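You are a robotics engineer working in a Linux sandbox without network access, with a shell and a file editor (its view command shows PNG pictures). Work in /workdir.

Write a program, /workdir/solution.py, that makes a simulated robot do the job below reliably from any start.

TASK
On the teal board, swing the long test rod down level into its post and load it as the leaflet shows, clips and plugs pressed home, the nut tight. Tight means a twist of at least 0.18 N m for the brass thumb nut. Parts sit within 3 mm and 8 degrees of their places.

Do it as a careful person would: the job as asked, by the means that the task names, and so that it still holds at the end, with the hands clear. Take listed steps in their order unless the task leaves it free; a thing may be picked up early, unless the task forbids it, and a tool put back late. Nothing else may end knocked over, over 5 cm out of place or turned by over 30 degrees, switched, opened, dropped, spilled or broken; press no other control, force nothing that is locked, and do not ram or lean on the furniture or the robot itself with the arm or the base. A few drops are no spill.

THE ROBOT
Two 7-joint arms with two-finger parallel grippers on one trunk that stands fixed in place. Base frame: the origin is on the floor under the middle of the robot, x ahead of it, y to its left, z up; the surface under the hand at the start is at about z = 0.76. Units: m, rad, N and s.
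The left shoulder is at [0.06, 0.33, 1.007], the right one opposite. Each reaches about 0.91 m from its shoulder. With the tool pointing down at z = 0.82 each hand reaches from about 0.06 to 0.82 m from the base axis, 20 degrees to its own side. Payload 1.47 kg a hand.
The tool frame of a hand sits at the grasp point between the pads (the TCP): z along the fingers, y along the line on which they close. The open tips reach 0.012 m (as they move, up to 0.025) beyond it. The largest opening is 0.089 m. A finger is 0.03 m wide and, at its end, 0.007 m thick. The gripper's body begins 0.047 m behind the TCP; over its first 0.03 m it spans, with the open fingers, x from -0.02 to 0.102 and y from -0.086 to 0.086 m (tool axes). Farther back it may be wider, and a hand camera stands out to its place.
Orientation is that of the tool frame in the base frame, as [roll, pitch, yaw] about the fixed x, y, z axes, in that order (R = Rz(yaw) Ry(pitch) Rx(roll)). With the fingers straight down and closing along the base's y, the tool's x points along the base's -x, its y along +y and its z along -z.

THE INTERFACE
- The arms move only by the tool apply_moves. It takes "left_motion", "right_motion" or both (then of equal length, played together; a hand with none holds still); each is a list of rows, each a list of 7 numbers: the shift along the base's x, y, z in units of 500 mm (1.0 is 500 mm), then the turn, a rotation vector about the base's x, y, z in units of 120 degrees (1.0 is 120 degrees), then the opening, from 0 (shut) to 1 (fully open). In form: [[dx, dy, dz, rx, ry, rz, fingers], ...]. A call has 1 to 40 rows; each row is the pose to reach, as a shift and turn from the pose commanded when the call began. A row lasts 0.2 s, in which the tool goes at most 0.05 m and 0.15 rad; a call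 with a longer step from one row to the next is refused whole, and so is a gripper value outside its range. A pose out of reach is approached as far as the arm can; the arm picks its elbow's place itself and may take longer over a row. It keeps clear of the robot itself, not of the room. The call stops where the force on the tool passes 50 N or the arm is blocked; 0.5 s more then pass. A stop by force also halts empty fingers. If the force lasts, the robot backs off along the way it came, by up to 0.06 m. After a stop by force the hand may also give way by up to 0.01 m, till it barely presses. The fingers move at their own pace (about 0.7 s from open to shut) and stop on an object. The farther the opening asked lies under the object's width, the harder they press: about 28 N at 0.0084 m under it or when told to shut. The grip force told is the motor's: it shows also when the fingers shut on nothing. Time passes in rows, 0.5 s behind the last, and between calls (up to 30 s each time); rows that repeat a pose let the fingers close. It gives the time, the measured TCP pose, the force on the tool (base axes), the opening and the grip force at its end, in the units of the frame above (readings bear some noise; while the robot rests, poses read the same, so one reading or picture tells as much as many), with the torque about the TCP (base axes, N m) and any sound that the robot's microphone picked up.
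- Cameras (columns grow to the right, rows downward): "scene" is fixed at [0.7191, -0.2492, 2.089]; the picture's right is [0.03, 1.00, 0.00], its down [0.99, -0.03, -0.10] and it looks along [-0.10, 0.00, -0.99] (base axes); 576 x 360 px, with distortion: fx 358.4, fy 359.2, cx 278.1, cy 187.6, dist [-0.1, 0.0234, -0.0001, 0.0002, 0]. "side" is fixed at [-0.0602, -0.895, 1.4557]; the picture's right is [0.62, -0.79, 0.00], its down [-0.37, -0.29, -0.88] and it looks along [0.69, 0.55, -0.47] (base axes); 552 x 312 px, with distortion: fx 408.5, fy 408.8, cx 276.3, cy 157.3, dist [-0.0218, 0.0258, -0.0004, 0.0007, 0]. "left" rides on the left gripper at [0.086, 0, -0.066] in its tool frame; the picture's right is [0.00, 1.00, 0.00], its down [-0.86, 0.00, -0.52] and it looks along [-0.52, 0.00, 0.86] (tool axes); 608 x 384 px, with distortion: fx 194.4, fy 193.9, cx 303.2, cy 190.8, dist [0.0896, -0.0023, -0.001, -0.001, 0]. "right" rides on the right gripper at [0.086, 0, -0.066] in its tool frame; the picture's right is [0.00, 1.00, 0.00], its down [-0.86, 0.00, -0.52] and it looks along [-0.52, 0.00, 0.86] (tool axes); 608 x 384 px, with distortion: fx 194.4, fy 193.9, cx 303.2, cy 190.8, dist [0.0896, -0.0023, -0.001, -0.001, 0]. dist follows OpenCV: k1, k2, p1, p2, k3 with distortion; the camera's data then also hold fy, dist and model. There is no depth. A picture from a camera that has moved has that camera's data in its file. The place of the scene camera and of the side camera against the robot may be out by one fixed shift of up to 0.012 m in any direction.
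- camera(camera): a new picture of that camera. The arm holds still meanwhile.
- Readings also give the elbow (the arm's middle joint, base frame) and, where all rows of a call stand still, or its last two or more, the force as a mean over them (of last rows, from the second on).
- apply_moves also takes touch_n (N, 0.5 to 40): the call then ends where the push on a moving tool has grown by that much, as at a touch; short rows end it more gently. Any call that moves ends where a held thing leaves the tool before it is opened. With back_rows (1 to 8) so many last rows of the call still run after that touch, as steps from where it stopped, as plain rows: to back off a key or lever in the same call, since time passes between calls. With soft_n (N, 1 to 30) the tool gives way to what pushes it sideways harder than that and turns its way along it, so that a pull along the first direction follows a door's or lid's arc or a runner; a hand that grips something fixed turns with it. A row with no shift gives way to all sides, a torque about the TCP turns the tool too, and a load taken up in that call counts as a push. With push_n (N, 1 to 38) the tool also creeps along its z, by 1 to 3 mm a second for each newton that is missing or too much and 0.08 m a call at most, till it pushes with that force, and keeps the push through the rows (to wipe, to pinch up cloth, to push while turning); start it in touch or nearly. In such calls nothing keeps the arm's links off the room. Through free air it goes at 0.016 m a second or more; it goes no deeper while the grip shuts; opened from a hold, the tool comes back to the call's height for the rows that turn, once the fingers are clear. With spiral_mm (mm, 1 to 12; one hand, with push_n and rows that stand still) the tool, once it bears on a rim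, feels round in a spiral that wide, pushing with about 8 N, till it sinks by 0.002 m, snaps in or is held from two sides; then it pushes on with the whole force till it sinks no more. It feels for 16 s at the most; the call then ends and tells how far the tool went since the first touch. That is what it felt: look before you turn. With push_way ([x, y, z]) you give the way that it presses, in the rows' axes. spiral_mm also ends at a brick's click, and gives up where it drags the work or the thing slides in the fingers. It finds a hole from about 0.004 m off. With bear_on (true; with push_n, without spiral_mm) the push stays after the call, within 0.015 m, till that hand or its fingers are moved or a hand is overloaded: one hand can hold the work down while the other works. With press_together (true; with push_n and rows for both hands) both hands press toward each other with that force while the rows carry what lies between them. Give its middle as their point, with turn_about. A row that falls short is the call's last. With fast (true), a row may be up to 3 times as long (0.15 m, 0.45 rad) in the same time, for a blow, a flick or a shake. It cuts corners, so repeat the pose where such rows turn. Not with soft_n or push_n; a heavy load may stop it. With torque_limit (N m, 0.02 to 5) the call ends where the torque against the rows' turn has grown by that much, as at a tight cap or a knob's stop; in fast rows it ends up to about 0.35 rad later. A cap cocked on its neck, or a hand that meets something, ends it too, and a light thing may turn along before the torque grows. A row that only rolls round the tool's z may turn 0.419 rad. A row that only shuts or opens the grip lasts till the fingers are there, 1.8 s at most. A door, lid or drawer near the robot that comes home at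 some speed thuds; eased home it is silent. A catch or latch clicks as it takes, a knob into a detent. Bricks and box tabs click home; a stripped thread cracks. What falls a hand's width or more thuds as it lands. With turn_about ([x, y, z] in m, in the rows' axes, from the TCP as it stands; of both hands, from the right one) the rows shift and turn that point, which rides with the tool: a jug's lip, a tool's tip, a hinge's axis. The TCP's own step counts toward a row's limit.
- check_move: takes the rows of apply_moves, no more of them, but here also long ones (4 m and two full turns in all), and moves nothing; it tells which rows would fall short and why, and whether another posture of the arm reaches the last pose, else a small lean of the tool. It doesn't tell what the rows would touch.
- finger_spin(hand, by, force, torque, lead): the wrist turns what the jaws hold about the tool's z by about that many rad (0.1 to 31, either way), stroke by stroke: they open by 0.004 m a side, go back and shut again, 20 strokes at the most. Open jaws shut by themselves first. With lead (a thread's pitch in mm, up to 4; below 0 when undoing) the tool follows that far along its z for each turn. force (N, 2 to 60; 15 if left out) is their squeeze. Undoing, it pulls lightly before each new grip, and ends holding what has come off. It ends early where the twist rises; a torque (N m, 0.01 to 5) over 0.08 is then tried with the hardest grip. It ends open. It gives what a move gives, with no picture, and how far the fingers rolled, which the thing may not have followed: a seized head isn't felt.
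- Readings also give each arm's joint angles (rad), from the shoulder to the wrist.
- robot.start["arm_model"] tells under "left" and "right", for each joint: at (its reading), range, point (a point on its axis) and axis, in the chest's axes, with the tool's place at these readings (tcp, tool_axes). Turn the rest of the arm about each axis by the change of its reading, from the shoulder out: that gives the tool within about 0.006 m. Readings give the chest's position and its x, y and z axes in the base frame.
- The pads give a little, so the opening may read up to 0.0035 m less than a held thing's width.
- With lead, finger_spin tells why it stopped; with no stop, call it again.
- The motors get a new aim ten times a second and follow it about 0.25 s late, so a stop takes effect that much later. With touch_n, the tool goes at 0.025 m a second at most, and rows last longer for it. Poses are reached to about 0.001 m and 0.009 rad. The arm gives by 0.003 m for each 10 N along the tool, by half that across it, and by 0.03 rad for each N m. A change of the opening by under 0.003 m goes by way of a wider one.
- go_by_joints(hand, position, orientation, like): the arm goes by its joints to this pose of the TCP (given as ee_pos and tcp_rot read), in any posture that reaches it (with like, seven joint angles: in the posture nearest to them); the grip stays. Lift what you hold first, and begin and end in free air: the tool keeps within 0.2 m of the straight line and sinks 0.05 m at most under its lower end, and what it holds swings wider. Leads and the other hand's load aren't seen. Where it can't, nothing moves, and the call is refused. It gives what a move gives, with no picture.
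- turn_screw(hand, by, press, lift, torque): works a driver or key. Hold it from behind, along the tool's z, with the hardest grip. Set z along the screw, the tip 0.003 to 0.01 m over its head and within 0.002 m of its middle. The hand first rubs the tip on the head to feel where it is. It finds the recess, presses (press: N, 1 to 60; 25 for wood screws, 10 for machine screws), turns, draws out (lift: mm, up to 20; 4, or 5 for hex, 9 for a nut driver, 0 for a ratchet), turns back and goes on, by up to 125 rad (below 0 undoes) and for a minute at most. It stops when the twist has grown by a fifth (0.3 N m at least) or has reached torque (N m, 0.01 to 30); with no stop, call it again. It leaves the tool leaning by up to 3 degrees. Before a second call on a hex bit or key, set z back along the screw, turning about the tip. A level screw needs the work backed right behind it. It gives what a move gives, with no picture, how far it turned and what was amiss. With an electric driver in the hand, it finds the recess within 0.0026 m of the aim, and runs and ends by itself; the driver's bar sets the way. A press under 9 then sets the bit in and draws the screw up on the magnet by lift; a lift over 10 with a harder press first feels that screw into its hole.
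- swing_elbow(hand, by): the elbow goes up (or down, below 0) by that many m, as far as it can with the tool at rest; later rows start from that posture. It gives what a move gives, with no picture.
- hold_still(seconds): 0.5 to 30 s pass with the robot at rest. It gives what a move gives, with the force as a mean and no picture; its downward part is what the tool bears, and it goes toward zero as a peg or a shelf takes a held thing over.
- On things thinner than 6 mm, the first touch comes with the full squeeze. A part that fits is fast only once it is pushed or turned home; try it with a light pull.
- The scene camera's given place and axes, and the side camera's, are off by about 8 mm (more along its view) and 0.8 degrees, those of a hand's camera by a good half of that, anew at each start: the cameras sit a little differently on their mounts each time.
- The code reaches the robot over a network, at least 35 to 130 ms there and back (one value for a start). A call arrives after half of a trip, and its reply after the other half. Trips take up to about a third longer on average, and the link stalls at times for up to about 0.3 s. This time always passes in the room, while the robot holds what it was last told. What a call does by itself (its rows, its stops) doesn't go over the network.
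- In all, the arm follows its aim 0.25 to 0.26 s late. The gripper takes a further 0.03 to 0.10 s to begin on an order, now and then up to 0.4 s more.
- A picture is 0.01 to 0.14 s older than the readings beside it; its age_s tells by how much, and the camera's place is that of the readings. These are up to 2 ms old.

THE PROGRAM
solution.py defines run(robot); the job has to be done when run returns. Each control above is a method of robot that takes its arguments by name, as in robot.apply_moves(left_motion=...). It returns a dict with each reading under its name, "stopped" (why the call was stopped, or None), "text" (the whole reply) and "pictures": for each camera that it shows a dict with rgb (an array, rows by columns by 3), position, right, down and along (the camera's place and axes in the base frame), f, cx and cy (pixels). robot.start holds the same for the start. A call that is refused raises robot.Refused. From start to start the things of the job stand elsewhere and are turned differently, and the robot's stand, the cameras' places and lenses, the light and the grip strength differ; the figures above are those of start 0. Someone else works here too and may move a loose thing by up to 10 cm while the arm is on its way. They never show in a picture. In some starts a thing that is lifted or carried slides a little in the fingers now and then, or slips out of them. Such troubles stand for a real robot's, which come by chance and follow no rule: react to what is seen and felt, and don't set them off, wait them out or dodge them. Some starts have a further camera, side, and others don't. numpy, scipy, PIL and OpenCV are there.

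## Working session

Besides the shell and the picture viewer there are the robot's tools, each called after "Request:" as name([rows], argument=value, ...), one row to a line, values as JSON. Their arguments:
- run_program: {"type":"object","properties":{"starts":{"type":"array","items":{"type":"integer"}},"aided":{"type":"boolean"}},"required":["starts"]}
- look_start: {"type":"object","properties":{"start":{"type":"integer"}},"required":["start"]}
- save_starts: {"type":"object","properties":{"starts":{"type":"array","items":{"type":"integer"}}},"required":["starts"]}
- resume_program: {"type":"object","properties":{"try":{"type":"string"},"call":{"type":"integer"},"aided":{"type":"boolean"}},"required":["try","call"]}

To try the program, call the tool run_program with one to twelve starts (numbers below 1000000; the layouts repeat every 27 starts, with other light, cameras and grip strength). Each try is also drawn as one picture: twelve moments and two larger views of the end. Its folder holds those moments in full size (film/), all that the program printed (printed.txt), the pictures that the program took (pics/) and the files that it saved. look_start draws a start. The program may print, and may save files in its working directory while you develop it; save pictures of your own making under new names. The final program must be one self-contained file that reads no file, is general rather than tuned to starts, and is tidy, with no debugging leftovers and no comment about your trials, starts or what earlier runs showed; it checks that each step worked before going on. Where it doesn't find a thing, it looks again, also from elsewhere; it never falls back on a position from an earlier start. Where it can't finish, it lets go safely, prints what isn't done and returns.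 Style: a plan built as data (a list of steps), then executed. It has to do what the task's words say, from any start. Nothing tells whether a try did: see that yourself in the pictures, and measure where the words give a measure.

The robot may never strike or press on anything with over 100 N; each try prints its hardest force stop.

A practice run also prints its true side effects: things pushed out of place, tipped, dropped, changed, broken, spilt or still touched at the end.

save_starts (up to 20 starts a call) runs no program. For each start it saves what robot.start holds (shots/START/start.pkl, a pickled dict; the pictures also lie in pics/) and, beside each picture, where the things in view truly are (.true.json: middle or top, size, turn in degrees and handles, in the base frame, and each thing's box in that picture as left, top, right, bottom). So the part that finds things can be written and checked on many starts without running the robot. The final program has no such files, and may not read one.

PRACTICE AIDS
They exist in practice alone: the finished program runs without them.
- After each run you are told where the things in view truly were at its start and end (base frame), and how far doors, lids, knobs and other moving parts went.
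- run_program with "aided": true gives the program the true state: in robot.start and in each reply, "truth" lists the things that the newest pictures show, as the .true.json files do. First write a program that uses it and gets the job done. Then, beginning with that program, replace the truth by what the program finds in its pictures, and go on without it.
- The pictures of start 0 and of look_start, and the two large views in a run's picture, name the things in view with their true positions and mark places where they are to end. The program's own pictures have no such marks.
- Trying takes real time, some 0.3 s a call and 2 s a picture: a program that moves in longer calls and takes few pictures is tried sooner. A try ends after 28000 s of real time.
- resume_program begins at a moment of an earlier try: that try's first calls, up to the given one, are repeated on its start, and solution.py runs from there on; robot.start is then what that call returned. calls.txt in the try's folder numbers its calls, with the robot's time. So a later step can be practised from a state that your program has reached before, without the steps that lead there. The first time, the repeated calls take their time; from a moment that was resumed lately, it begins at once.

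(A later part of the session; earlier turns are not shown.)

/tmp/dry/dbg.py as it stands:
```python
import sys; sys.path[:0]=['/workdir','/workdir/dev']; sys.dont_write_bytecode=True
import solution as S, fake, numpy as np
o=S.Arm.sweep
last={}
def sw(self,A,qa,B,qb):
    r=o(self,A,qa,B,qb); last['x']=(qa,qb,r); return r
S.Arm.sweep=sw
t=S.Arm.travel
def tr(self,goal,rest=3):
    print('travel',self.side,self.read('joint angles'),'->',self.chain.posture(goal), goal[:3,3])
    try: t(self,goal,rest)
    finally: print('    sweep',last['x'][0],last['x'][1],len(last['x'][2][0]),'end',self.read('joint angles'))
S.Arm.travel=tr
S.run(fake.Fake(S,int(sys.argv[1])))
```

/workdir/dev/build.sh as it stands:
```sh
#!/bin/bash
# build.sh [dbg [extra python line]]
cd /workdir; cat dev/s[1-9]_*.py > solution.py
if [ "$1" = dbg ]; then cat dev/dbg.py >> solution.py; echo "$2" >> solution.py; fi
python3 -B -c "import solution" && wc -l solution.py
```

Request:
run_program(starts=[227,234,236,222,216,220,221,223], aided=true)

```text
start 227: the program ran to its end; ended at 1277 s after 514 calls; force stops 0; side effects: none; picture: runs/030_start227/film.png
truly, at the start (base frame, m): large test weight middle [0.441, -0.076, 0.778], turned 155.0 degrees; medium test weight middle [0.527, 0.295, 0.765], turned 65.0 degrees; small test weight middle [0.39, -0.192, 0.765], turned -57.0 degrees; forked rest post middle [0.575, -0.34, 0.814], turned -90.0 degrees; weight saddle middle [0.508, 0.162, 0.807], turned -85.0 degrees; brass thumb nut middle [0.407, 0.141, 0.779], turned 25.0 degrees; clip-on bubble level middle [0.479, -0.443, 0.768], turned -3.0 degrees; power link plug middle [0.601, -0.434, 0.778], turned 1.0 degrees; long test rod middle [0.565,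 -0.13, 0.977], turned to 54.8 degrees (shut 0.0, open 55.0); torque test kit board middle [0.545, -0.08, 0.775], turned -90.0 degrees; torque stand middle [0.58, -0.08, 0.882], turned -90.0 degrees
truly, at the end (base frame, m): large test weight middle [0.565, 0.064, 0.879], turned 39.0 degrees; medium test weight middle [0.566, 0.065, 0.891], turned 121.0 degrees; small test weight middle [0.565, 0.064, 0.901], turned -90.0 degrees; forked rest post middle [0.565, -0.005, 0.82], turned 90.0 degrees; weight saddle middle [0.565, 0.065, 0.884], turned 90.0 degrees; brass thumb nut middle [0.565, 0.065, 0.913], turned -62.0 degrees; clip-on bubble level middle [0.565, -0.075, 0.868], turned 90.0 degrees; power link plug middle [0.525, -0.245, 0.798], turned -88.0 degrees
truly, parts that move: long test rod turns from 0 (shut) to 55 (open) degrees: 54.8 at the start, -0.1 to 54.8 on the way, -0.1 at the end; red motor switch turns from -12 (shut) to 12 (open) degrees: 12 at the start, 12 to 12 on the way, 12 at the end; yellow pointer turns from 0 (shut) to 140 (open) degrees: 97 at the start, 97 to 97 on the way, 97 at the end
trouble (put the small weight on it): the small weight slipped out of the fingers

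start 234: the program ran to its end; ended at 1389 s after 543 calls; force stops 0; side effects: none; picture: runs/030_start234/film.png
truly, at the start (base frame, m): large test weight middle [0.452, 0.16, 0.778], turned 56.0 degrees; medium test weight middle [0.628, 0.388, 0.765], turned 83.0 degrees; small test weight middle [0.398, -0.009, 0.773], turned -30.0 degrees; forked rest post middle [0.575, -0.24, 0.814], turned -90.0 degrees; weight saddle middle [0.424, 0.29, 0.807], turned 19.0 degrees; brass thumb nut middle [0.45, 0.084, 0.779], turned -104.0 degrees; clip-on bubble level middle [0.52, -0.258, 0.786], turned 176.0 degrees; power link plug middle [0.616, -0.222, 0.778], turned 129.0 degrees; long test rod middle [0.565, -0.03, 0.977], turned to 54.8 degrees (shut 0.0, open 55.0); torque stand middle [0.58, 0.02, 0.882], turned -90.0 degrees; torque test kit board middle [0.545, 0.02, 0.775], turned -90.0 degrees; red motor switch middle [0.738, -0.211, 0.878], turned to 12.0 degrees (shut -12.0, open 12.0); black switch box middle [0.738, -0.21, 0.865], turned -90.0 degrees
truly, at the end (base frame, m): large test weight middle [0.564, 0.165, 0.879], turned -75.0 degrees; medium test weight middle [0.565, 0.164, 0.891], turned 135.0 degrees; small test weight middle [0.565, 0.165, 0.901], turned -44.0 degrees; forked rest post middle [0.565, 0.095, 0.82], turned -90.0 degrees; weight saddle middle [0.565, 0.165, 0.884], turned 90.0 degrees; brass thumb nut middle [0.565, 0.165, 0.913], turned 152.0 degrees; clip-on bubble level middle [0.565, 0.025, 0.868], turned -90.0 degrees; power link plug middle [0.525, -0.146, 0.798], turned 91.0 degrees
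truly, parts that move: long test rod turns from 0 (shut) to 55 (open) degrees: 54.8 at the start, -0.1 to 54.8 on the way, -0.1 at the end; red motor switch turns from -12 (shut) to 12 (open) degrees: 12 at the start, 12 to 12 on the way, 12 at the end; yellow pointer turns from 0 (shut) to 140 (open) degrees: 97 at the start, 97 to 97 on the way, 97 at the end
trouble (clip the saddle onto the rod's end): the weight saddle slipped out of the fingers
trouble (put the medium weight on it): the medium weight slipped out of the fingers

start 236: the program ran to its end; ended at 1190 s after 476 calls; force stops 0; side effects: none; picture: runs/030_start236/film.png
truly, at the start (base frame, m): large test weight middle [0.378, -0.001, 0.778], turned 103.0 degrees; medium test weight middle [0.518, 0.244, 0.777], turned -38.0 degrees; small test weight middle [0.41, -0.11, 0.777], turned 117.0 degrees; forked rest post middle [0.525, -0.34, 0.814], turned -90.0 degrees; weight saddle middle [0.436, 0.143, 0.807], turned -174.0 degrees; brass thumb nut middle [0.605, -0.347, 0.779], turned -81.0 degrees; clip-on bubble level middle [0.366, -0.173, 0.786], turned -16.0 degrees; power link plug middle [0.39, -0.358, 0.778], turned 38.0 degrees; long test rod middle [0.515, -0.13, 0.977], turned to 54.8 degrees (shut 0.0, open 55.0); torque stand middle [0.53, -0.08, 0.882], turned -90.0 degrees; torque test kit board middle [0.495, -0.08, 0.775], turned -90.0 degrees
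truly, at the end (base frame, m): large test weight middle [0.515, 0.064, 0.879], turned -120.0 degrees; medium test weight middle [0.514, 0.065, 0.891], turned -92.0 degrees; small test weight middle [0.515, 0.064, 0.901], turned -102.0 degrees; forked rest post middle [0.515, -0.005, 0.82], turned 90.0 degrees; weight saddle middle [0.515, 0.065, 0.884], turned 90.0 degrees; brass thumb nut middle [0.515, 0.065, 0.913], turned 90.0 degrees; clip-on bubble level middle [0.515, -0.075, 0.868], turned 90.0 degrees; power link plug middle [0.475, -0.246, 0.798], turned 91.0 degrees
truly, parts that move: long test rod turns from 0 (shut) to 55 (open) degrees: 54.8 at the start, -0.1 to 54.8 on the way, -0.1 at the end; red motor switch turns from -12 (shut) to 12 (open) degrees: 12 at the start, 12 to 12 on the way, 12 at the end; yellow pointer turns from 0 (shut) to 140 (open) degrees: 97 at the start, 97 to 97 on the way, 97 at the end
trouble (put the thumb nut on the pin): the thumb nut slipped out of the fingers

start 222: the program ran to its end; ended at 1485 s after 572 calls; force stops 0; side effects: none; picture: runs/030_start222/film.png
truly, at the start (base frame, m): large test weight middle [0.389, 0.192, 0.778], turned -18.0 degrees; medium test weight middle [0.366, -0.066, 0.777], turned 42.0 degrees; small test weight middle [0.599, 0.258, 0.777], turned -112.0 degrees; forked rest post middle [0.525, -0.29, 0.814], turned -90.0 degrees; weight saddle middle [0.699, -0.035, 0.771], turned 83.0 degrees; brass thumb nut middle [0.337, 0.015, 0.767], turned -87.0 degrees; clip-on bubble level middle [0.45, -0.405, 0.768], turned -145.0 degrees; power link plug middle [0.428, -0.135, 0.78], turned -64.0 degrees; long test rod middle [0.515,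 -0.08, 0.977], turned to 54.8 degrees (shut 0.0, open 55.0); torque stand middle [0.53, -0.03, 0.882], turned -90.0 degrees; torque test kit board middle [0.495, -0.03, 0.775], turned -90.0 degrees; red motor switch middle [0.688, -0.261, 0.878], turned to 12.0 degrees (shut -12.0, open 12.0); black switch box middle [0.688, -0.26, 0.865], turned -90.0 degrees
truly, at the end (base frame, m): large test weight middle [0.515, 0.114, 0.879], turned -51.0 degrees; medium test weight middle [0.516, 0.114, 0.891], turned -77.0 degrees; small test weight middle [0.515, 0.114, 0.901], turned 118.0 degrees; forked rest post middle [0.515, 0.045, 0.82], turned -90.0 degrees; weight saddle middle [0.515, 0.115, 0.884], turned 90.0 degrees; brass thumb nut middle [0.515, 0.115, 0.913], turned -49.0 degrees; clip-on bubble level middle [0.515, -0.025, 0.868], turned -90.0 degrees; power link plug middle [0.475, -0.196, 0.798], turned 92.0 degrees
truly, parts that move: long test rod turns from 0 (shut) to 55 (open) degrees: 54.8 at the start, -0.1 to 54.8 on the way, -0.1 at the end; red motor switch turns from -12 (shut) to 12 (open) degrees: 12 at the start, 12 to 12 on the way, 12 at the end; yellow pointer turns from 0 (shut) to 140 (open) degrees: 97 at the start, 97 to 97 on the way, 97 at the end
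trouble (put the large weight on the saddle): the large weight slipped out of the fingers
trouble (put the medium weight on it): the medium weight slipped out of the fingers
trouble (put the thumb nut on the pin): the thumb nut slipped out of the fingers

start 216: the program ran to its end; ended at 1386 s after 549 calls; force stops 0; side effects: none; picture: runs/030_start216/film.png
truly, at the start (base frame, m): large test weight middle [0.422, -0.043, 0.778], turned -34.0 degrees; medium test weight middle [0.667, 0.25, 0.777], turned -117.0 degrees; small test weight middle [0.58, 0.297, 0.777], turned 148.0 degrees; forked rest post middle [0.575, -0.29, 0.814], turned -90.0 degrees; weight saddle middle [0.627, 0.317, 0.795], turned -97.0 degrees; brass thumb nut middle [0.393, -0.202, 0.77], turned -124.0 degrees; clip-on bubble level middle [0.609, -0.314, 0.786], turned -77.0 degrees; power link plug middle [0.406, -0.307, 0.778], turned 150.0 degrees; long test rod middle [0.565, -0.08, 0.977], turned to 54.8 degrees (shut 0.0, open 55.0); torque stand middle [0.58, -0.03, 0.882], turned -90.0 degrees
truly, at the end (base frame, m): large test weight middle [0.565, 0.115, 0.879], turned 30.0 degrees; medium test weight middle [0.565, 0.114, 0.891], turned 165.0 degrees; small test weight middle [0.565, 0.115, 0.901], turned 147.0 degrees; forked rest post middle [0.565, 0.044, 0.82], turned -90.0 degrees; weight saddle middle [0.565, 0.115, 0.884], turned -90.0 degrees; brass thumb nut middle [0.565, 0.115, 0.913], turned -103.0 degrees; clip-on bubble level middle [0.565, -0.026, 0.868], turned 90.0 degrees; power link plug middle [0.526, -0.196, 0.798], turned 90.0 degrees
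truly, parts that move: long test rod turns from 0 (shut) to 55 (open) degrees: 54.8 at the start, -0.1 to 54.8 on the way, -0.1 at the end; red motor switch turns from -12 (shut) to 12 (open) degrees: 12 at the start, 12 to 12 on the way, 12 at the end; yellow pointer turns from 0 (shut) to 140 (open) degrees: 97 at the start, 97 to 97 on the way, 97 at the end
trouble (clip the bubble level onto the rod): the bubble level does not go in
trouble (put the thumb nut on the pin): the thumb nut slipped out of the fingers

start 220: the program ran to its end; ended at 1436 s after 521 calls; force stops 0; side effects: none; picture: runs/030_start220/film.png
truly, at the start (base frame, m): large test weight middle [0.488, 0.348, 0.766], turned 45.0 degrees; medium test weight middle [0.321, 0.208, 0.777], turned -94.0 degrees; small test weight middle [0.362, -0.11, 0.777], turned 180.0 degrees; forked rest post middle [0.475, -0.29, 0.814], turned -90.0 degrees; weight saddle middle [0.321, 0.283, 0.807], turned -32.0 degrees; brass thumb nut middle [0.375, -0.062, 0.779], turned -40.0 degrees; clip-on bubble level middle [0.289, 0.084, 0.774], turned -95.0 degrees; power link plug middle [0.314, -0.37, 0.774], turned 81.0 degrees; long test rod middle [0.465, -0.08, 0.977], turned to 54.8 degrees (shut 0.0, open 55.0); torque stand middle [0.48, -0.03, 0.882], turned -90.0 degrees; torque test kit board middle [0.445, -0.03, 0.775], turned -90.0 degrees
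truly, at the end (base frame, m): large test weight middle [0.465, 0.115, 0.879], turned 95.0 degrees; medium test weight middle [0.465, 0.115, 0.891], turned -142.0 degrees; small test weight middle [0.465, 0.115, 0.901], turned -90.0 degrees; forked rest post middle [0.465, 0.045, 0.82], turned -90.0 degrees; weight saddle middle [0.465, 0.115, 0.884], turned 90.0 degrees; brass thumb nut middle [0.465, 0.115, 0.913], turned 65.0 degrees; clip-on bubble level middle [0.465, -0.025, 0.868], turned -90.0 degrees; power link plug middle [0.425, -0.196, 0.798], turned 91.0 degrees
truly, parts that move: long test rod turns from 0 (shut) to 55 (open) degrees: 54.8 at the start, -0.1 to 54.8 on the way, -0.1 at the end; red motor switch turns from -12 (shut) to 12 (open) degrees: 12 at the start, 12 to 12 on the way, 12 at the end; yellow pointer turns from 0 (shut) to 140 (open) degrees: 97 at the start, 97 to 97 on the way, 97 at the end

start 221: the program ran to its end; ended at 1281 s after 469 calls; force stops 0; side effects: none; picture: runs/030_start221/film.png
truly, at the start (base frame, m): large test weight middle [0.604, 0.177, 0.778], turned 107.0 degrees; medium test weight middle [0.389, 0.206, 0.775], turned -104.0 degrees; small test weight middle [0.351, 0.111, 0.775], turned 75.0 degrees; forked rest post middle [0.525, -0.39, 0.814], turned -90.0 degrees; weight saddle middle [0.49, 0.151, 0.807], turned -103.0 degrees; brass thumb nut middle [0.378, -0.394, 0.779], turned -139.0 degrees; clip-on bubble level middle [0.426, -0.446, 0.786], turned 41.0 degrees; power link plug middle [0.523, -0.466, 0.778], turned -28.0 degrees; long test rod middle [0.515, -0.18, 0.977], turned to 54.8 degrees (shut 0.0, open 55.0); torque stand middle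 [0.53, -0.13, 0.882], turned -90.0 degrees; torque test kit board middle [0.495, -0.13, 0.775], turned -90.0 degrees
truly, at the end (base frame, m): large test weight middle [0.515, 0.014, 0.879], turned 107.0 degrees; medium test weight middle [0.514, 0.015, 0.891], turned 140.0 degrees; small test weight middle [0.515, 0.015, 0.901], turned -90.0 degrees; forked rest post middle [0.515, -0.055, 0.82], turned 90.0 degrees; weight saddle middle [0.515, 0.015, 0.884], turned -90.0 degrees; brass thumb nut middle [0.515, 0.015, 0.913], turned -132.0 degrees; clip-on bubble level middle [0.515, -0.125, 0.868], turned -90.0 degrees; power link plug middle [0.475, -0.296, 0.799], turned -88.0 degrees
truly, parts that move: long test rod turns from 0 (shut) to 55 (open) degrees: 54.8 at the start, -0.1 to 54.8 on the way, -0.1 at the end; red motor switch turns from -12 (shut) to 12 (open) degrees: 12 at the start, 12 to 12 on the way, 12 at the end; yellow pointer turns from 0 (shut) to 140 (open) degrees: 97 at the start, 97 to 97 on the way, 97 at the end

start 223: the program ran to its end; ended at 1218 s after 495 calls; force stops 0; side effects: none; picture: runs/030_start223/film.png
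truly, at the start (base frame, m): large test weight middle [0.372, 0.064, 0.778], turned 149.0 degrees; medium test weight middle [0.479, 0.262, 0.773], turned 161.0 degrees; small test weight middle [0.594, 0.223, 0.777], turned 9.0 degrees; forked rest post middle [0.525, -0.34, 0.814], turned -90.0 degrees; weight saddle middle [0.396, 0.205, 0.807], turned -96.0 degrees; brass thumb nut middle [0.647, -0.133, 0.773], turned 89.0 degrees; clip-on bubble level middle [0.418, -0.123, 0.786], turned 157.0 degrees; power link plug middle [0.376, -0.391, 0.778], turned 65.0 degrees; long test rod middle [0.515, -0.13, 0.977], turned to 54.8 degrees (shut 0.0, open 55.0); torque stand middle [0.53, -0.08, 0.882], turned -90.0 degrees; torque test kit board middle [0.495, -0.08, 0.775], turned -90.0 degrees; torque test leaflet middle [0.795, 0.217, 0.893], turned -91.0 degrees
truly, at the end (base frame, m): large test weight middle [0.514, 0.064, 0.879], turned 136.0 degrees; medium test weight middle [0.515, 0.065, 0.891], turned -139.0 degrees; small test weight middle [0.515, 0.065, 0.901], turned 58.0 degrees; forked rest post middle [0.515, -0.005, 0.82], turned 90.0 degrees; weight saddle middle [0.515, 0.065, 0.884], turned -90.0 degrees; brass thumb nut middle [0.515, 0.065, 0.913], turned 144.0 degrees; clip-on bubble level middle [0.515, -0.075, 0.868], turned 90.0 degrees; power link plug middle [0.475, -0.246, 0.798], turned 90.0 degrees
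truly, parts that move: long test rod turns from 0 (shut) to 55 (open) degrees: 54.8 at the start, -0.1 to 54.8 on the way, -0.1 at the end; red motor switch turns from -12 (shut) to 12 (open) degrees: 12 at the start, 12 to 12 on the way, 12 at the end; yellow pointer turns from 0 (shut) to 140 (open) degrees: 97 at the start, 97 to 97 on the way, 97 at the end
```

```bash
cd /workdir; grep -n -B22 -A14 "does not go in" runs/030_start216/debug.txt | cut -c1-260
```

```text
20-  [223 #84 p16] swing right by 56 got 53 [ 0.35 -1.12 -0.5   2.43 -0.45  1.77 -1.55] [-0.33 -0.92 -0.18  2.46 -0.15  1.59 -2.01] moved 1.2 dt 1.4 False None time: 224.3
21-  [231 #87 p17] rod 0.10000000000000187 1.16
22-done: swing the rod down into the post
23-  [250 #93 p19] inspect bubble level [  64. -284.  787.] tilt 3 -> [  64. -284.  786.] tilt 0 1.14,0.91 TRUE-est [-0.1  0.3 -0.3] tilt -0
24-  [250 #93 p19] plan  right 2.5 [180. -15.   0.   5.] direct
25-  [257 #96 p20] confirm 1.03
26-  [271 #106 p21] confirm 0.82
27-  [275 #109 p22] hold moved 1.2 0.66 w16.2 TRUE-est [-0.2  0.2  0.6] tilt -0
28-  [275 #109 p22] route 74 rows, risk max 0.39
29-  [311 #125 p23] hold moved 3.0 0.40 w16.2 TRUE-est [-23.5   0.   22.9] tilt +14
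30-  [317 #130 p24] hold moved 0.7 0.41 w16.2 TRUE-est [-24.5  -0.1  23. ] tilt +10
31-  [319 #131 p24] right {'touch_n': 3} F [-0.1  0.5  1.9] w16.2 seat+[ 0.08  0.73 11.41] a0.3 | stopped in row 4 (right hand): the force on the tool changed by as much as was asked; the commanded pose now lies on the row's line, as far along as the tool got
32-  [336 #132 p24] right {'push_n': 12, 'spiral_mm': 4} F [ 7.2 -5.9  7.8] w16.2 seat+[-1.91 -0.74 11.14] a2.0 | the right tool went since the first touch: [-0.0025, -0.0014, -0.0002]
33-  [337 #133 p24] route 8 rows, risk max 0.39
34-  [340 #134 p24] route 8 rows, risk max 0.39
35-  [349 #140 p25] hold moved 1.2 0.46 w16.2 TRUE-est [-28.    0.2  18.3] tilt +1
36-  [362 #149 p25] right {'touch_n': 3} F [-3.  -0.1 -0.7] w16.2 seat+[ 0.17 -4.78 13.51] a0.2 | stopped in row 3 (right hand): the force on the tool changed by as much as was asked; the commanded pose now lies on the row's line, as far along as the tool got
37-  [379 #150 p25] right {'push_n': 12, 'spiral_mm': 4} F [-2.2 -6.1  9.7] w16.2 seat+[-2.07 -7.43 10.17] a3.6 | the right tool went since the first touch: [-0.0028, -0.003, -0.0005]
38-  [380 #151 p25] route 8 rows, risk max 0.39
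39-  [389 #157 p26] hold moved 0.3 0.45 w16.2 TRUE-est [-28.6   0.2  18.9] tilt +1
40-  [402 #166 p26] right {'touch_n': 3} F [-0.4  0.2  1.5] w16.2 seat+[ 0.28  5.36 10.74] a0.3 | stopped in row 4 (right hand): the force on the tool changed by as much as was asked; the commanded pose now lies on the row's line, as far along as the tool got
41-  [419 #167 p26] right {'push_n': 12, 'spiral_mm': 4} F [-5.1 -2.6 10.6] w16.2 seat+[-1.52  4.92  9.53] a2.1 | the right tool went since the first touch: [-0.0023, 0.0002, -0.0008]
42:trouble (clip the bubble level onto the rod): the bubble level does not go in
43-  [420 #168 p26] route 31 rows, risk max 0.36
44-  [433 #173 p26] right {'touch_n': 3} F [-0.3 -1.2 -0.3] w16.7 [-88.  41. 797.] tilt 0 | stopped in row 2 (right hand): the force on the tool changed by as much as was asked; the commanded pose now lies on the row's line, as far along as the tool got
45-  [448 #180 p28] inspect bubble level [-88.  41. 786.] tilt 0 -> [-60.  24. 786.] tilt 0 0.89,0.95 TRUE-est [-0.7  0.5 -0.3] tilt -0
46-  [448 #180 p28] plan  left 1.5 [270.   22.5   0.    5. ] direct
47-  [456 #182 p28] swing right by 19 got 17 [-0.04 -0.99 -0.33  2.46 -0.27  1.64 -1.81] [-0.35 -0.92 -0.16  2.47 -0.13  1.59 -2.02] moved 0.8 dt 1.1 False None time: 456.9
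48-  [465 #185 p28] swing left by 18 got 10 [ 0.24  0.6   0.76  1.73 -0.81  1.26  2.31] [ 0.5   0.5   0.42  1.75 -0.63  1.16  2.21] moved 0.6 dt 1.1 False None time: 465.8
49-  [465 #186 p29] confirm 1.08
50-  [479 #195 p30] confirm 1.21
51-  [483 #198 p31] hold moved 1.0 1.15 w44.0 TRUE-est [-0.4 -0.1  0. ] tilt +1
52-  [483 #198 p31] route 25 rows, risk max 0.39
53-  [500 #207 p32] hold moved 0.3 1.06 w44.0 TRUE-est [ 0.2 -0.6  0.2] tilt +1
54-  [508 #212 p32] left {'touch_n': 3} F [-1.4  0.1  0.6] w44.0 seat+[ 0.12 -2.6   9.75] a0.2 | stopped in row 4 (left hand): the force on the tool changed by as much as was asked; the commanded pose now lies on the row's line, as far along as the tool got
55-  [514 #213 p32] left {'push_n': 12, 'spiral_mm': 4} F [-0.2  0.   1.4] w44.0 seat+[0.1  0.13 0.57] a1.0 | the left tool went since the first touch: [-0.0006, 0.0028, -0.0089] / heard: snap / stopped in row 3 (left hand): it sank and bears again, or is held
56-  [516 #214 p32] left {'push_n': 12} F [-4.2  4.5 10.2] w44.0 seat+[0.12 0.16 0.51] a1.3 | 
```

```bash
cd /workdir; dev/build.sh; cp solution.py dev/sol_031.py; grep -c "DEV ONLY" solution.py
```

```text
2118 solution.py
0
```

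Request:
run_program(starts=[243,244,245,246,247,248,249,250,251,252])

```text
start 243: the program ran to its end; ended at 1182 s after 476 calls; force stops 0; side effects: none; picture: runs/031_start243/film.png
truly, at the start (base frame, m): large test weight middle [0.422, -0.043, 0.778], turned -34.0 degrees; medium test weight middle [0.667, 0.25, 0.777], turned -117.0 degrees; small test weight middle [0.58, 0.297, 0.777], turned 148.0 degrees; forked rest post middle [0.575, -0.29, 0.814], turned -90.0 degrees; weight saddle middle [0.627, 0.317, 0.795], turned -97.0 degrees; brass thumb nut middle [0.393, -0.202, 0.77], turned -124.0 degrees; clip-on bubble level middle [0.609, -0.314, 0.786], turned -77.0 degrees; power link plug middle [0.406, -0.307, 0.778], turned 150.0 degrees; long test rod middle [0.565, -0.08, 0.977], turned to 54.8 degrees (shut 0.0, open 55.0); torque stand middle [0.58, -0.03, 0.882], turned -90.0 degrees; torque test kit board middle [0.545, -0.03, 0.775], turned -90.0 degrees
truly, at the end (base frame, m): large test weight middle [0.565, 0.115, 0.879], turned 17.0 degrees; medium test weight middle [0.566, 0.114, 0.891], turned 149.0 degrees; small test weight middle [0.566, 0.115, 0.901], turned 2.0 degrees; forked rest post middle [0.565, 0.045, 0.82], turned -90.0 degrees; weight saddle middle [0.565, 0.115, 0.884], turned -91.0 degrees; brass thumb nut middle [0.565, 0.115, 0.913], turned 20.0 degrees; clip-on bubble level middle [0.565, -0.025, 0.868], turned 90.0 degrees; power link plug middle [0.525, -0.196, 0.798], turned 90.0 degrees
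truly, parts that move: long test rod turns from 0 (shut) to 55 (open) degrees: 54.8 at the start, -0.1 to 54.8 on the way, -0.1 at the end; red motor switch turns from -12 (shut) to 12 (open) degrees: 12 at the start, 12 to 12 on the way, 12 at the end; yellow pointer turns from 0 (shut) to 140 (open) degrees: 97 at the start, 97 to 97 on the way, 97 at the end
done: find the board and the parts
done: press the rest post into its socket
done: swing the rod down into the post
done: clip the bubble level onto the rod
done: clip the saddle onto the rod's end
done: put the large weight on the saddle
done: put the medium weight on it
done: put the small weight on it
done: put the thumb nut on the pin
done: tighten the thumb nut
done: press the power plug into its socket
done: take the hands clear

start 244: the program ran to its end; ended at 1146 s after 460 calls; force stops 0; side effects: none; picture: runs/031_start244/film.png
truly, at the start (base frame, m): large test weight middle [0.534, 0.29, 0.778], turned -13.0 degrees; medium test weight middle [0.453, 0.334, 0.765], turned 63.0 degrees; small test weight middle [0.416, -0.032, 0.777], turned 85.0 degrees; forked rest post middle [0.525, -0.29, 0.814], turned -90.0 degrees; weight saddle middle [0.631, 0.199, 0.807], turned 76.0 degrees; brass thumb nut middle [0.346, 0.114, 0.772], turned -112.0 degrees; clip-on bubble level middle [0.61, -0.312, 0.786], turned -14.0 degrees; power link plug middle [0.534, -0.379, 0.774], turned 141.0 degrees; long test rod middle [0.515, -0.08, 0.977], turned to 54.8 degrees (shut 0.0, open 55.0); torque stand middle [0.53, -0.03, 0.882], turned -90.0 degrees; torque test kit board middle [0.495, -0.03, 0.775], turned -90.0 degrees; red motor switch middle [0.688, -0.261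, 0.878], turned to 12.0 degrees (shut -12.0, open 12.0)
truly, at the end (base frame, m): large test weight middle [0.516, 0.115, 0.879], turned -21.0 degrees; medium test weight middle [0.515, 0.114, 0.891], turned 123.0 degrees; small test weight middle [0.515, 0.115, 0.901], turned -26.0 degrees; forked rest post middle [0.515, 0.045, 0.82], turned -91.0 degrees; weight saddle middle [0.515, 0.115, 0.884], turned 90.0 degrees; brass thumb nut middle [0.515, 0.115, 0.913], turned 77.0 degrees; clip-on bubble level middle [0.515, -0.025, 0.868], turned -90.0 degrees; power link plug middle [0.475, -0.195, 0.798], turned -90.0 degrees
truly, parts that move: long test rod turns from 0 (shut) to 55 (open) degrees: 54.8 at the start, -0.1 to 54.8 on the way, -0.1 at the end; red motor switch turns from -12 (shut) to 12 (open) degrees: 12 at the start, 12 to 12 on the way, 12 at the end; yellow pointer turns from 0 (shut) to 140 (open) degrees: 97 at the start, 97 to 97 on the way, 97 at the end
done: find the board and the parts
done: press the rest post into its socket
done: swing the rod down into the post
done: clip the bubble level onto the rod
done: clip the saddle onto the rod's end
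done: put the large weight on the saddle
done: put the medium weight on it
done: put the small weight on it
done: put the thumb nut on the pin
done: tighten the thumb nut
done: press the power plug into its socket
done: take the hands clear

start 245: the program ran to its end; ended at 1177 s after 483 calls; force stops 0; side effects: none; picture: runs/031_start245/film.png
truly, at the start (base frame, m): large test weight middle [0.484, 0.314, 0.778], turned -165.0 degrees; medium test weight middle [0.404, 0.119, 0.777], turned 127.0 degrees; small test weight middle [0.392, 0.317, 0.777], turned 134.0 degrees; forked rest post middle [0.525, -0.24, 0.814], turned -90.0 degrees; weight saddle middle [0.552, 0.348, 0.807], turned -21.0 degrees; brass thumb nut middle [0.551, -0.283, 0.779], turned 169.0 degrees; clip-on bubble level middle [0.383, -0.027, 0.786], turned -21.0 degrees; power link plug middle [0.57, -0.203, 0.778], turned -99.0 degrees; long test rod middle [0.515, -0.03, 0.977], turned to 54.8 degrees (shut 0.0, open 55.0); torque stand middle [0.53, 0.02, 0.882], turned -90.0 degrees; torque test leaflet middle [0.78, 0.31, 0.893], turned -90.0 degrees; torque test kit board middle [0.495, 0.02, 0.775], turned -90.0 degrees
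truly, at the end (base frame, m): large test weight middle [0.516, 0.164, 0.879], turned -45.0 degrees; medium test weight middle [0.516, 0.165, 0.891], turned -76.0 degrees; small test weight middle [0.515, 0.164, 0.901], turned -94.0 degrees; forked rest post middle [0.515, 0.095, 0.82], turned -90.0 degrees; weight saddle middle [0.515, 0.165, 0.884], turned -90.0 degrees; brass thumb nut middle [0.515, 0.165, 0.913], turned -88.0 degrees; clip-on bubble level middle [0.515, 0.025, 0.868], turned -90.0 degrees; power link plug middle [0.475, -0.146, 0.798], turned 90.0 degrees
truly, parts that move: long test rod turns from 0 (shut) to 55 (open) degrees: 54.8 at the start, -0.1 to 54.8 on the way, -0.1 at the end; red motor switch turns from -12 (shut) to 12 (open) degrees: 12 at the start, 12 to 12 on the way, 12 at the end; yellow pointer turns from 0 (shut) to 140 (open) degrees: 97 at the start, 97 to 97 on the way, 97 at the end
done: find the board and the parts
done: press the rest post into its socket
done: swing the rod down into the post
done: clip the bubble level onto the rod
done: clip the saddle onto the rod's end
done: put the large weight on the saddle
done: put the medium weight on it
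done: put the small weight on it
done: put the thumb nut on the pin
done: tighten the thumb nut
trouble (press the power plug into its socket): the power plug slipped out of the fingers
trouble (press the power plug into its socket): the power plug slipped out of the fingers
done: press the power plug into its socket
done: take the hands clear

start 246: the program ran to its end; ended at 1234 s after 440 calls; force stops 0; side effects: none; picture: runs/031_start246/film.png
truly, at the start (base frame, m): large test weight middle [0.451, 0.316, 0.778], turned -99.0 degrees; medium test weight middle [0.292, 0.244, 0.772], turned 30.0 degrees; small test weight middle [0.335, 0.333, 0.777], turned -71.0 degrees; forked rest post middle [0.475, -0.24, 0.814], turned -90.0 degrees; weight saddle middle [0.319, 0.037, 0.807], turned 128.0 degrees; brass thumb nut middle [0.334, -0.319, 0.772], turned 179.0 degrees; clip-on bubble level middle [0.287, -0.213, 0.774], turned 90.0 degrees; power link plug middle [0.587, -0.12, 0.779], turned 124.0 degrees; long test rod middle [0.465, -0.03, 0.977], turned to 54.8 degrees (shut 0.0, open 55.0); torque stand middle [0.48, 0.02, 0.882], turned -90.0 degrees; torque test kit board middle [0.445, 0.02, 0.775], turned -90.0 degrees; red motor switch middle [0.638, -0.211, 0.878], turned to 12.0 degrees (shut -12.0, open 12.0); red battery lead middle [0.693, -0.05, 0.88]; black switch box middle [0.638, -0.21, 0.865], turned -90.0 degrees; red crocodile clip middle [0.759, -0.078, 0.963], turned -85.0 degrees; torque test leaflet middle [0.732, 0.321, 0.893], turned -94.0 degrees
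truly, at the end (base frame, m): large test weight middle [0.465, 0.165, 0.879], turned 104.0 degrees; medium test weight middle [0.466, 0.165, 0.891], turned -86.0 degrees; small test weight middle [0.465, 0.165, 0.901], turned -92.0 degrees; forked rest post middle [0.465, 0.095, 0.82], turned -89.0 degrees; weight saddle middle [0.465, 0.165, 0.884], turned 90.0 degrees; brass thumb nut middle [0.465, 0.165, 0.913], turned -58.0 degrees; clip-on bubble level middle [0.465, 0.025, 0.868], turned 90.0 degrees; power link plug middle [0.588, -0.119, 0.778], turned 125.0 degrees
truly, parts that move: long test rod turns from 0 (shut) to 55 (open) degrees: 54.8 at the start, -0.1 to 54.8 on the way, -0.1 at the end; red motor switch turns from -12 (shut) to 12 (open) degrees: 12 at the start, 12 to 12 on the way, 12 at the end; yellow pointer turns from 0 (shut) to 140 (open) degrees: 97 at the start, 97 to 97 on the way, 97 at the end
done: find the board and the parts
done: press the rest post into its socket
done: swing the rod down into the post
done: clip the bubble level onto the rod
done: clip the saddle onto the rod's end
done: put the large weight on the saddle
done: put the medium weight on it
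done: put the small weight on it
done: put the thumb nut on the pin
done: tighten the thumb nut
trouble (press the power plug into its socket): no hand can get at the power plug
trouble (press the power plug into its socket): no hand can get at the power plug
trouble (press the power plug into its socket): no hand can get at the power plug
trouble (press the power plug into its socket): no hand can get at the power plug
trouble (press the power plug into its socket): no hand can get at the power plug
trouble (press the power plug into its socket): no hand can get at the power plug
trouble (press the power plug into its socket): no hand can get at the power plug
trouble (press the power plug into its socket): no hand can get at the power plug
trouble (press the power plug into its socket): no hand can get at the power plug
trouble (press the power plug into its socket): no hand can get at the power plug
NOT DONE: press the power plug into its socket
done: take the hands clear

start 247: the program ran to its end; ended at 1165 s after 457 calls; force stops 0; side effects: none; picture: runs/031_start247/film.png
truly, at the start (base frame, m): large test weight middle [0.488, 0.348, 0.766], turned 45.0 degrees; medium test weight middle [0.321, 0.208, 0.777], turned -94.0 degrees; small test weight middle [0.362, -0.11, 0.777], turned 180.0 degrees; forked rest post middle [0.475, -0.29, 0.814], turned -90.0 degrees; weight saddle middle [0.321, 0.283, 0.807], turned -32.0 degrees; brass thumb nut middle [0.375, -0.062, 0.779], turned -40.0 degrees; clip-on bubble level middle [0.289, 0.084, 0.774], turned -95.0 degrees; power link plug middle [0.314, -0.37, 0.774], turned 81.0 degrees; long test rod middle [0.465, -0.08, 0.977], turned to 54.8 degrees (shut 0.0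, open 55.0); torque stand middle [0.48, -0.03, 0.882], turned -90.0 degrees; torque test kit board middle [0.445, -0.03, 0.775], turned -90.0 degrees; red battery lead middle [0.693, -0.1, 0.88]; red crocodile clip middle [0.759, -0.128, 0.963], turned -85.0 degrees; red motor switch middle [0.638, -0.26, 0.878], turned to 12.0 degrees (shut -12.0, open 12.0); black switch box middle [0.638, -0.26, 0.865], turned -90.0 degrees
truly, at the end (base frame, m): large test weight middle [0.464, 0.115, 0.879], turned 74.0 degrees; medium test weight middle [0.464, 0.115, 0.891], turned -166.0 degrees; small test weight middle [0.465, 0.115, 0.901], turned -89.0 degrees; forked rest post middle [0.465, 0.045, 0.82], turned -90.0 degrees; weight saddle middle [0.465, 0.115, 0.884], turned -90.0 degrees; brass thumb nut middle [0.465, 0.115, 0.913], turned 67.0 degrees; clip-on bubble level middle [0.465, -0.025, 0.868], turned -91.0 degrees; power link plug middle [0.425, -0.196, 0.798], turned 90.0 degrees
truly, parts that move: long test rod turns from 0 (shut) to 55 (open) degrees: 54.8 at the start, -0.1 to 54.8 on the way, -0.1 at the end; red motor switch turns from -12 (shut) to 12 (open) degrees: 12 at the start, 12 to 12 on the way, 12 at the end; yellow pointer turns from 0 (shut) to 140 (open) degrees: 97 at the start, 97 to 97 on the way, 97 at the end
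done: find the board and the parts
done: press the rest post into its socket
done: swing the rod down into the post
done: clip the bubble level onto the rod
done: clip the saddle onto the rod's end
done: put the large weight on the saddle
done: put the medium weight on it
done: put the small weight on it
done: put the thumb nut on the pin
done: tighten the thumb nut
done: press the power plug into its socket
done: take the hands clear

start 248: the program ran to its end; ended at 1211 s after 480 calls; force stops 0; side effects: none; picture: runs/031_start248/film.png
truly, at the start (base frame, m): large test weight middle [0.604, 0.177, 0.778], turned 108.0 degrees; medium test weight middle [0.389, 0.206, 0.775], turned -104.0 degrees; small test weight middle [0.351, 0.111, 0.775], turned 75.0 degrees; forked rest post middle [0.525, -0.39, 0.814], turned -90.0 degrees; weight saddle middle [0.49, 0.151, 0.807], turned -103.0 degrees; brass thumb nut middle [0.378, -0.394, 0.779], turned -139.0 degrees; clip-on bubble level middle [0.426, -0.446, 0.786], turned 41.0 degrees; power link plug middle [0.523, -0.466, 0.778], turned -28.0 degrees; long test rod middle [0.515, -0.18, 0.977], turned to 54.8 degrees (shut 0.0, open 55.0); torque stand middle [0.53, -0.13, 0.882], turned -90.0 degrees; torque test kit board middle [0.495, -0.13, 0.775], turned -90.0 degrees; red motor switch middle [0.688, -0.36, 0.878], turned to 12.0 degrees (shut -12.0, open 12.0); black switch box middle [0.688, -0.36, 0.865], turned -90.0 degrees; red battery lead middle [0.743, -0.2, 0.88]; red crocodile clip middle [0.809, -0.228, 0.963], turned -85.0 degrees
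truly, at the end (base frame, m): large test weight middle [0.515, 0.015, 0.879], turned -134.0 degrees; medium test weight middle [0.515, 0.014, 0.891], turned 129.0 degrees; small test weight middle [0.515, 0.014, 0.901], turned -89.0 degrees; forked rest post middle [0.515, -0.055, 0.82], turned 91.0 degrees; weight saddle middle [0.515, 0.015, 0.884], turned -90.0 degrees; brass thumb nut middle [0.515, 0.015, 0.913], turned -119.0 degrees; clip-on bubble level middle [0.515, -0.125, 0.868], turned -90.0 degrees; power link plug middle [0.475, -0.296, 0.799], turned -88.0 degrees
truly, parts that move: long test rod turns from 0 (shut) to 55 (open) degrees: 54.8 at the start, -0.1 to 54.8 on the way, -0.1 at the end; red motor switch turns from -12 (shut) to 12 (open) degrees: 12 at the start, 12 to 12 on the way, 12 at the end; yellow pointer turns from 0 (shut) to 140 (open) degrees: 97 at the start, 97 to 97 on the way, 97 at the end
done: find the board and the parts
done: press the rest post into its socket
done: swing the rod down into the post
done: clip the bubble level onto the rod
done: clip the saddle onto the rod's end
done: put the large weight on the saddle
done: put the medium weight on it
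done: put the small weight on it
done: put the thumb nut on the pin
done: tighten the thumb nut
done: press the power plug into its socket
done: take the hands clear

start 249: the program ran to its end; ended at 1124 s after 453 calls; force stops 0; side effects: none; picture: runs/031_start249/film.png
truly, at the start (base frame, m): large test weight middle [0.389, 0.192, 0.778], turned -18.0 degrees; medium test weight middle [0.366, -0.066, 0.777], turned 42.0 degrees; small test weight middle [0.599, 0.258, 0.777], turned -112.0 degrees; forked rest post middle [0.525, -0.29, 0.814], turned -90.0 degrees; weight saddle middle [0.699, -0.035, 0.771], turned 83.0 degrees; brass thumb nut middle [0.337, 0.015, 0.767], turned -87.0 degrees; clip-on bubble level middle [0.45, -0.405, 0.768], turned -145.0 degrees; power link plug middle [0.428, -0.135, 0.78], turned -64.0 degrees; long test rod middle [0.515, -0.08, 0.977], turned to 54.8 degrees (shut 0.0, open 55.0); torque stand middle [0.53, -0.03, 0.882], turned -90.0 degrees; torque test kit board middle [0.495, -0.03, 0.775], turned -90.0 degrees; red motor switch middle [0.688, -0.261, 0.878], turned to 12.0 degrees (shut -12.0, open 12.0)
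truly, at the end (base frame, m): large test weight middle [0.515, 0.115, 0.879], turned 71.0 degrees; medium test weight middle [0.515, 0.114, 0.891], turned 110.0 degrees; small test weight middle [0.515, 0.114, 0.901], turned -128.0 degrees; forked rest post middle [0.515, 0.045, 0.82], turned -91.0 degrees; weight saddle middle [0.515, 0.115, 0.884], turned 90.0 degrees; brass thumb nut middle [0.515, 0.115, 0.913], turned 111.0 degrees; clip-on bubble level middle [0.515, -0.025, 0.868], turned -90.0 degrees; power link plug middle [0.475, -0.196, 0.798], turned 90.0 degrees
truly, parts that move: long test rod turns from 0 (shut) to 55 (open) degrees: 54.8 at the start, -0.1 to 54.8 on the way, -0.1 at the end; red motor switch turns from -12 (shut) to 12 (open) degrees: 12 at the start, 12 to 12 on the way, 12 at the end; yellow pointer turns from 0 (shut) to 140 (open) degrees: 97 at the start, 97 to 97 on the way, 97 at the end
done: find the board and the parts
done: press the rest post into its socket
done: swing the rod down into the post
done: clip the bubble level onto the rod
trouble (clip the saddle onto the rod's end): the weight saddle slipped out of the fingers
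done: clip the saddle onto the rod's end
done: put the large weight on the saddle
done: put the medium weight on it
done: put the small weight on it
done: put the thumb nut on the pin
done: tighten the thumb nut
done: press the power plug into its socket
done: take the hands clear

start 250: the program ran to its end; ended at 1169 s after 479 calls; force stops 0; side effects: none; picture: runs/031_start250/film.png
truly, at the start (base frame, m): large test weight middle [0.372, 0.064, 0.778], turned 149.0 degrees; medium test weight middle [0.479, 0.262, 0.773], turned 161.0 degrees; small test weight middle [0.594, 0.223, 0.777], turned 9.0 degrees; forked rest post middle [0.525, -0.34, 0.814], turned -90.0 degrees; weight saddle middle [0.396, 0.205, 0.807], turned -96.0 degrees; brass thumb nut middle [0.647, -0.133, 0.773], turned 89.0 degrees; clip-on bubble level middle [0.418, -0.123, 0.786], turned 158.0 degrees; power link plug middle [0.376, -0.391, 0.778], turned 65.0 degrees; long test rod middle [0.515, -0.13, 0.977], turned to 54.8 degrees (shut 0.0, open 55.0); torque stand middle [0.53, -0.08, 0.882], turned -90.0 degrees; torque test kit board middle [0.495, -0.08, 0.775], turned -90.0 degrees; red battery lead middle [0.743, -0.15, 0.88]
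truly, at the end (base frame, m): large test weight middle [0.515, 0.064, 0.879], turned 156.0 degrees; medium test weight middle [0.515, 0.064, 0.891], turned 39.0 degrees; small test weight middle [0.515, 0.064, 0.901], turned 29.0 degrees; forked rest post middle [0.515, -0.005, 0.82], turned 90.0 degrees; weight saddle middle [0.515, 0.065, 0.884], turned -90.0 degrees; brass thumb nut middle [0.515, 0.065, 0.913], turned 138.0 degrees; clip-on bubble level middle [0.515, -0.075, 0.868], turned 90.0 degrees; power link plug middle [0.475, -0.246, 0.798], turned 91.0 degrees
truly, parts that move: long test rod turns from 0 (shut) to 55 (open) degrees: 54.8 at the start, -0.1 to 54.8 on the way, -0.1 at the end; red motor switch turns from -12 (shut) to 12 (open) degrees: 12 at the start, 12 to 12 on the way, 12 at the end; yellow pointer turns from 0 (shut) to 140 (open) degrees: 97 at the start, 97 to 97 on the way, 97 at the end
done: find the board and the parts
done: press the rest post into its socket
done: swing the rod down into the post
done: clip the bubble level onto the rod
done: clip the saddle onto the rod's end
done: put the large weight on the saddle
done: put the medium weight on it
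done: put the small weight on it
done: put the thumb nut on the pin
done: tighten the thumb nut
done: press the power plug into its socket
done: take the hands clear

start 251: the program ran to its end; ended at 1474 s after 621 calls; force stops 0; side effects: none; picture: runs/031_start251/film.png
truly, at the start (base frame, m): large test weight middle [0.434, 0.103, 0.778], turned 167.0 degrees; medium test weight middle [0.416, 0.343, 0.777], turned -76.0 degrees; small test weight middle [0.535, 0.446, 0.765], turned 33.0 degrees; forked rest post middle [0.575, -0.19, 0.814], turned -90.0 degrees; weight saddle middle [0.691, 0.462, 0.771], turned 177.0 degrees; brass thumb nut middle [0.46, -0.062, 0.779], turned -170.0 degrees; clip-on bubble level middle [0.425, 0.042, 0.786], turned -19.0 degrees; power link plug middle [0.599, -0.243, 0.778], turned 165.0 degrees; long test rod middle [0.565, 0.02, 0.977], turned to 54.8 degrees (shut 0.0, open 55.0); torque stand middle [0.58, 0.07, 0.882], turned -90.0 degrees
truly, at the end (base frame, m): large test weight middle [0.566, 0.214, 0.879], turned -165.0 degrees; medium test weight middle [0.565, 0.215, 0.891], turned -84.0 degrees; small test weight middle [0.565, 0.215, 0.901], turned 34.0 degrees; forked rest post middle [0.565, 0.145, 0.82], turned -90.0 degrees; weight saddle middle [0.566, 0.215, 0.884], turned -90.0 degrees; brass thumb nut middle [0.566, 0.215, 0.913], turned -132.0 degrees; clip-on bubble level middle [0.565, 0.075, 0.868], turned 90.0 degrees; power link plug middle [0.525, -0.096, 0.798], turned 91.0 degrees
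truly, parts that move: long test rod turns from 0 (shut) to 55 (open) degrees: 54.8 at the start, -0.1 to 54.8 on the way, -0.1 at the end; red motor switch turns from -12 (shut) to 12 (open) degrees: 12 at the start, 12 to 12 on the way, 12 at the end; yellow pointer turns from 0 (shut) to 140 (open) degrees: 97 at the start, 97 to 97 on the way, 97 at the end
done: find the board and the parts
done: press the rest post into its socket
done: swing the rod down into the post
done: clip the bubble level onto the rod
trouble (clip the saddle onto the rod's end): the weight saddle does not stay put in the fingers
done: clip the saddle onto the rod's end
done: put the large weight on the saddle
done: put the medium weight on it
done: put the small weight on it
done: put the thumb nut on the pin
done: tighten the thumb nut
done: press the power plug into its socket
done: take the hands clear

start 252: the program ran to its end; ended at 1170 s after 483 calls; force stops 0; side effects: none; picture: runs/031_start252/film.png
truly, at the start (base frame, m): large test weight middle [0.64, 0.328, 0.778], turned -110.0 degrees; medium test weight middle [0.392, 0.056, 0.772], turned 12.0 degrees; small test weight middle [0.388, 0.3, 0.765], turned 18.0 degrees; forked rest post middle [0.575, -0.19, 0.814], turned -90.0 degrees; weight saddle middle [0.441, 0.347, 0.807], turned -52.0 degrees; brass thumb nut middle [0.521, -0.216, 0.779], turned 88.0 degrees; clip-on bubble level middle [0.61, -0.252, 0.786], turned 145.0 degrees; power link plug middle [0.447, -0.006, 0.778], turned -176.0 degrees; long test rod middle [0.565, 0.02, 0.977], turned to 54.8 degrees (shut 0.0, open 55.0); torque stand middle [0.58, 0.07, 0.882], turned -90.0 degrees; torque test kit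 board middle [0.545, 0.07, 0.775], turned -90.0 degrees
truly, at the end (base frame, m): large test weight middle [0.565, 0.214, 0.879], turned 171.0 degrees; medium test weight middle [0.565, 0.215, 0.891], turned 28.0 degrees; small test weight middle [0.565, 0.214, 0.901], turned 11.0 degrees; forked rest post middle [0.565, 0.145, 0.82], turned -91.0 degrees; weight saddle middle [0.565, 0.215, 0.884], turned 90.0 degrees; brass thumb nut middle [0.565, 0.215, 0.913], turned 70.0 degrees; clip-on bubble level middle [0.565, 0.075, 0.868], turned -90.0 degrees; power link plug middle [0.525, -0.096, 0.798], turned 92.0 degrees
truly, parts that move: long test rod turns from 0 (shut) to 55 (open) degrees: 54.8 at the start, -0.1 to 54.8 on the way, -0.1 at the end; red motor switch turns from -12 (shut) to 12 (open) degrees: 12 at the start, 12 to 12 on the way, 12 at the end; yellow pointer turns from 0 (shut) to 140 (open) degrees: 97 at the start, 97 to 97 on the way, 97 at the end
done: find the board and the parts
done: press the rest post into its socket
done: swing the rod down into the post
done: clip the bubble level onto the rod
trouble (clip the saddle onto the rod's end): the weight saddle has slid in the fingers
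done: clip the saddle onto the rod's end
trouble (put the large weight on the saddle): the large weight slipped out of the fingers
done: put the large weight on the saddle
done: put the medium weight on it
done: put the small weight on it
done: put the thumb nut on the pin
done: tighten the thumb nut
done: press the power plug into its socket
done: take the hands clear
```

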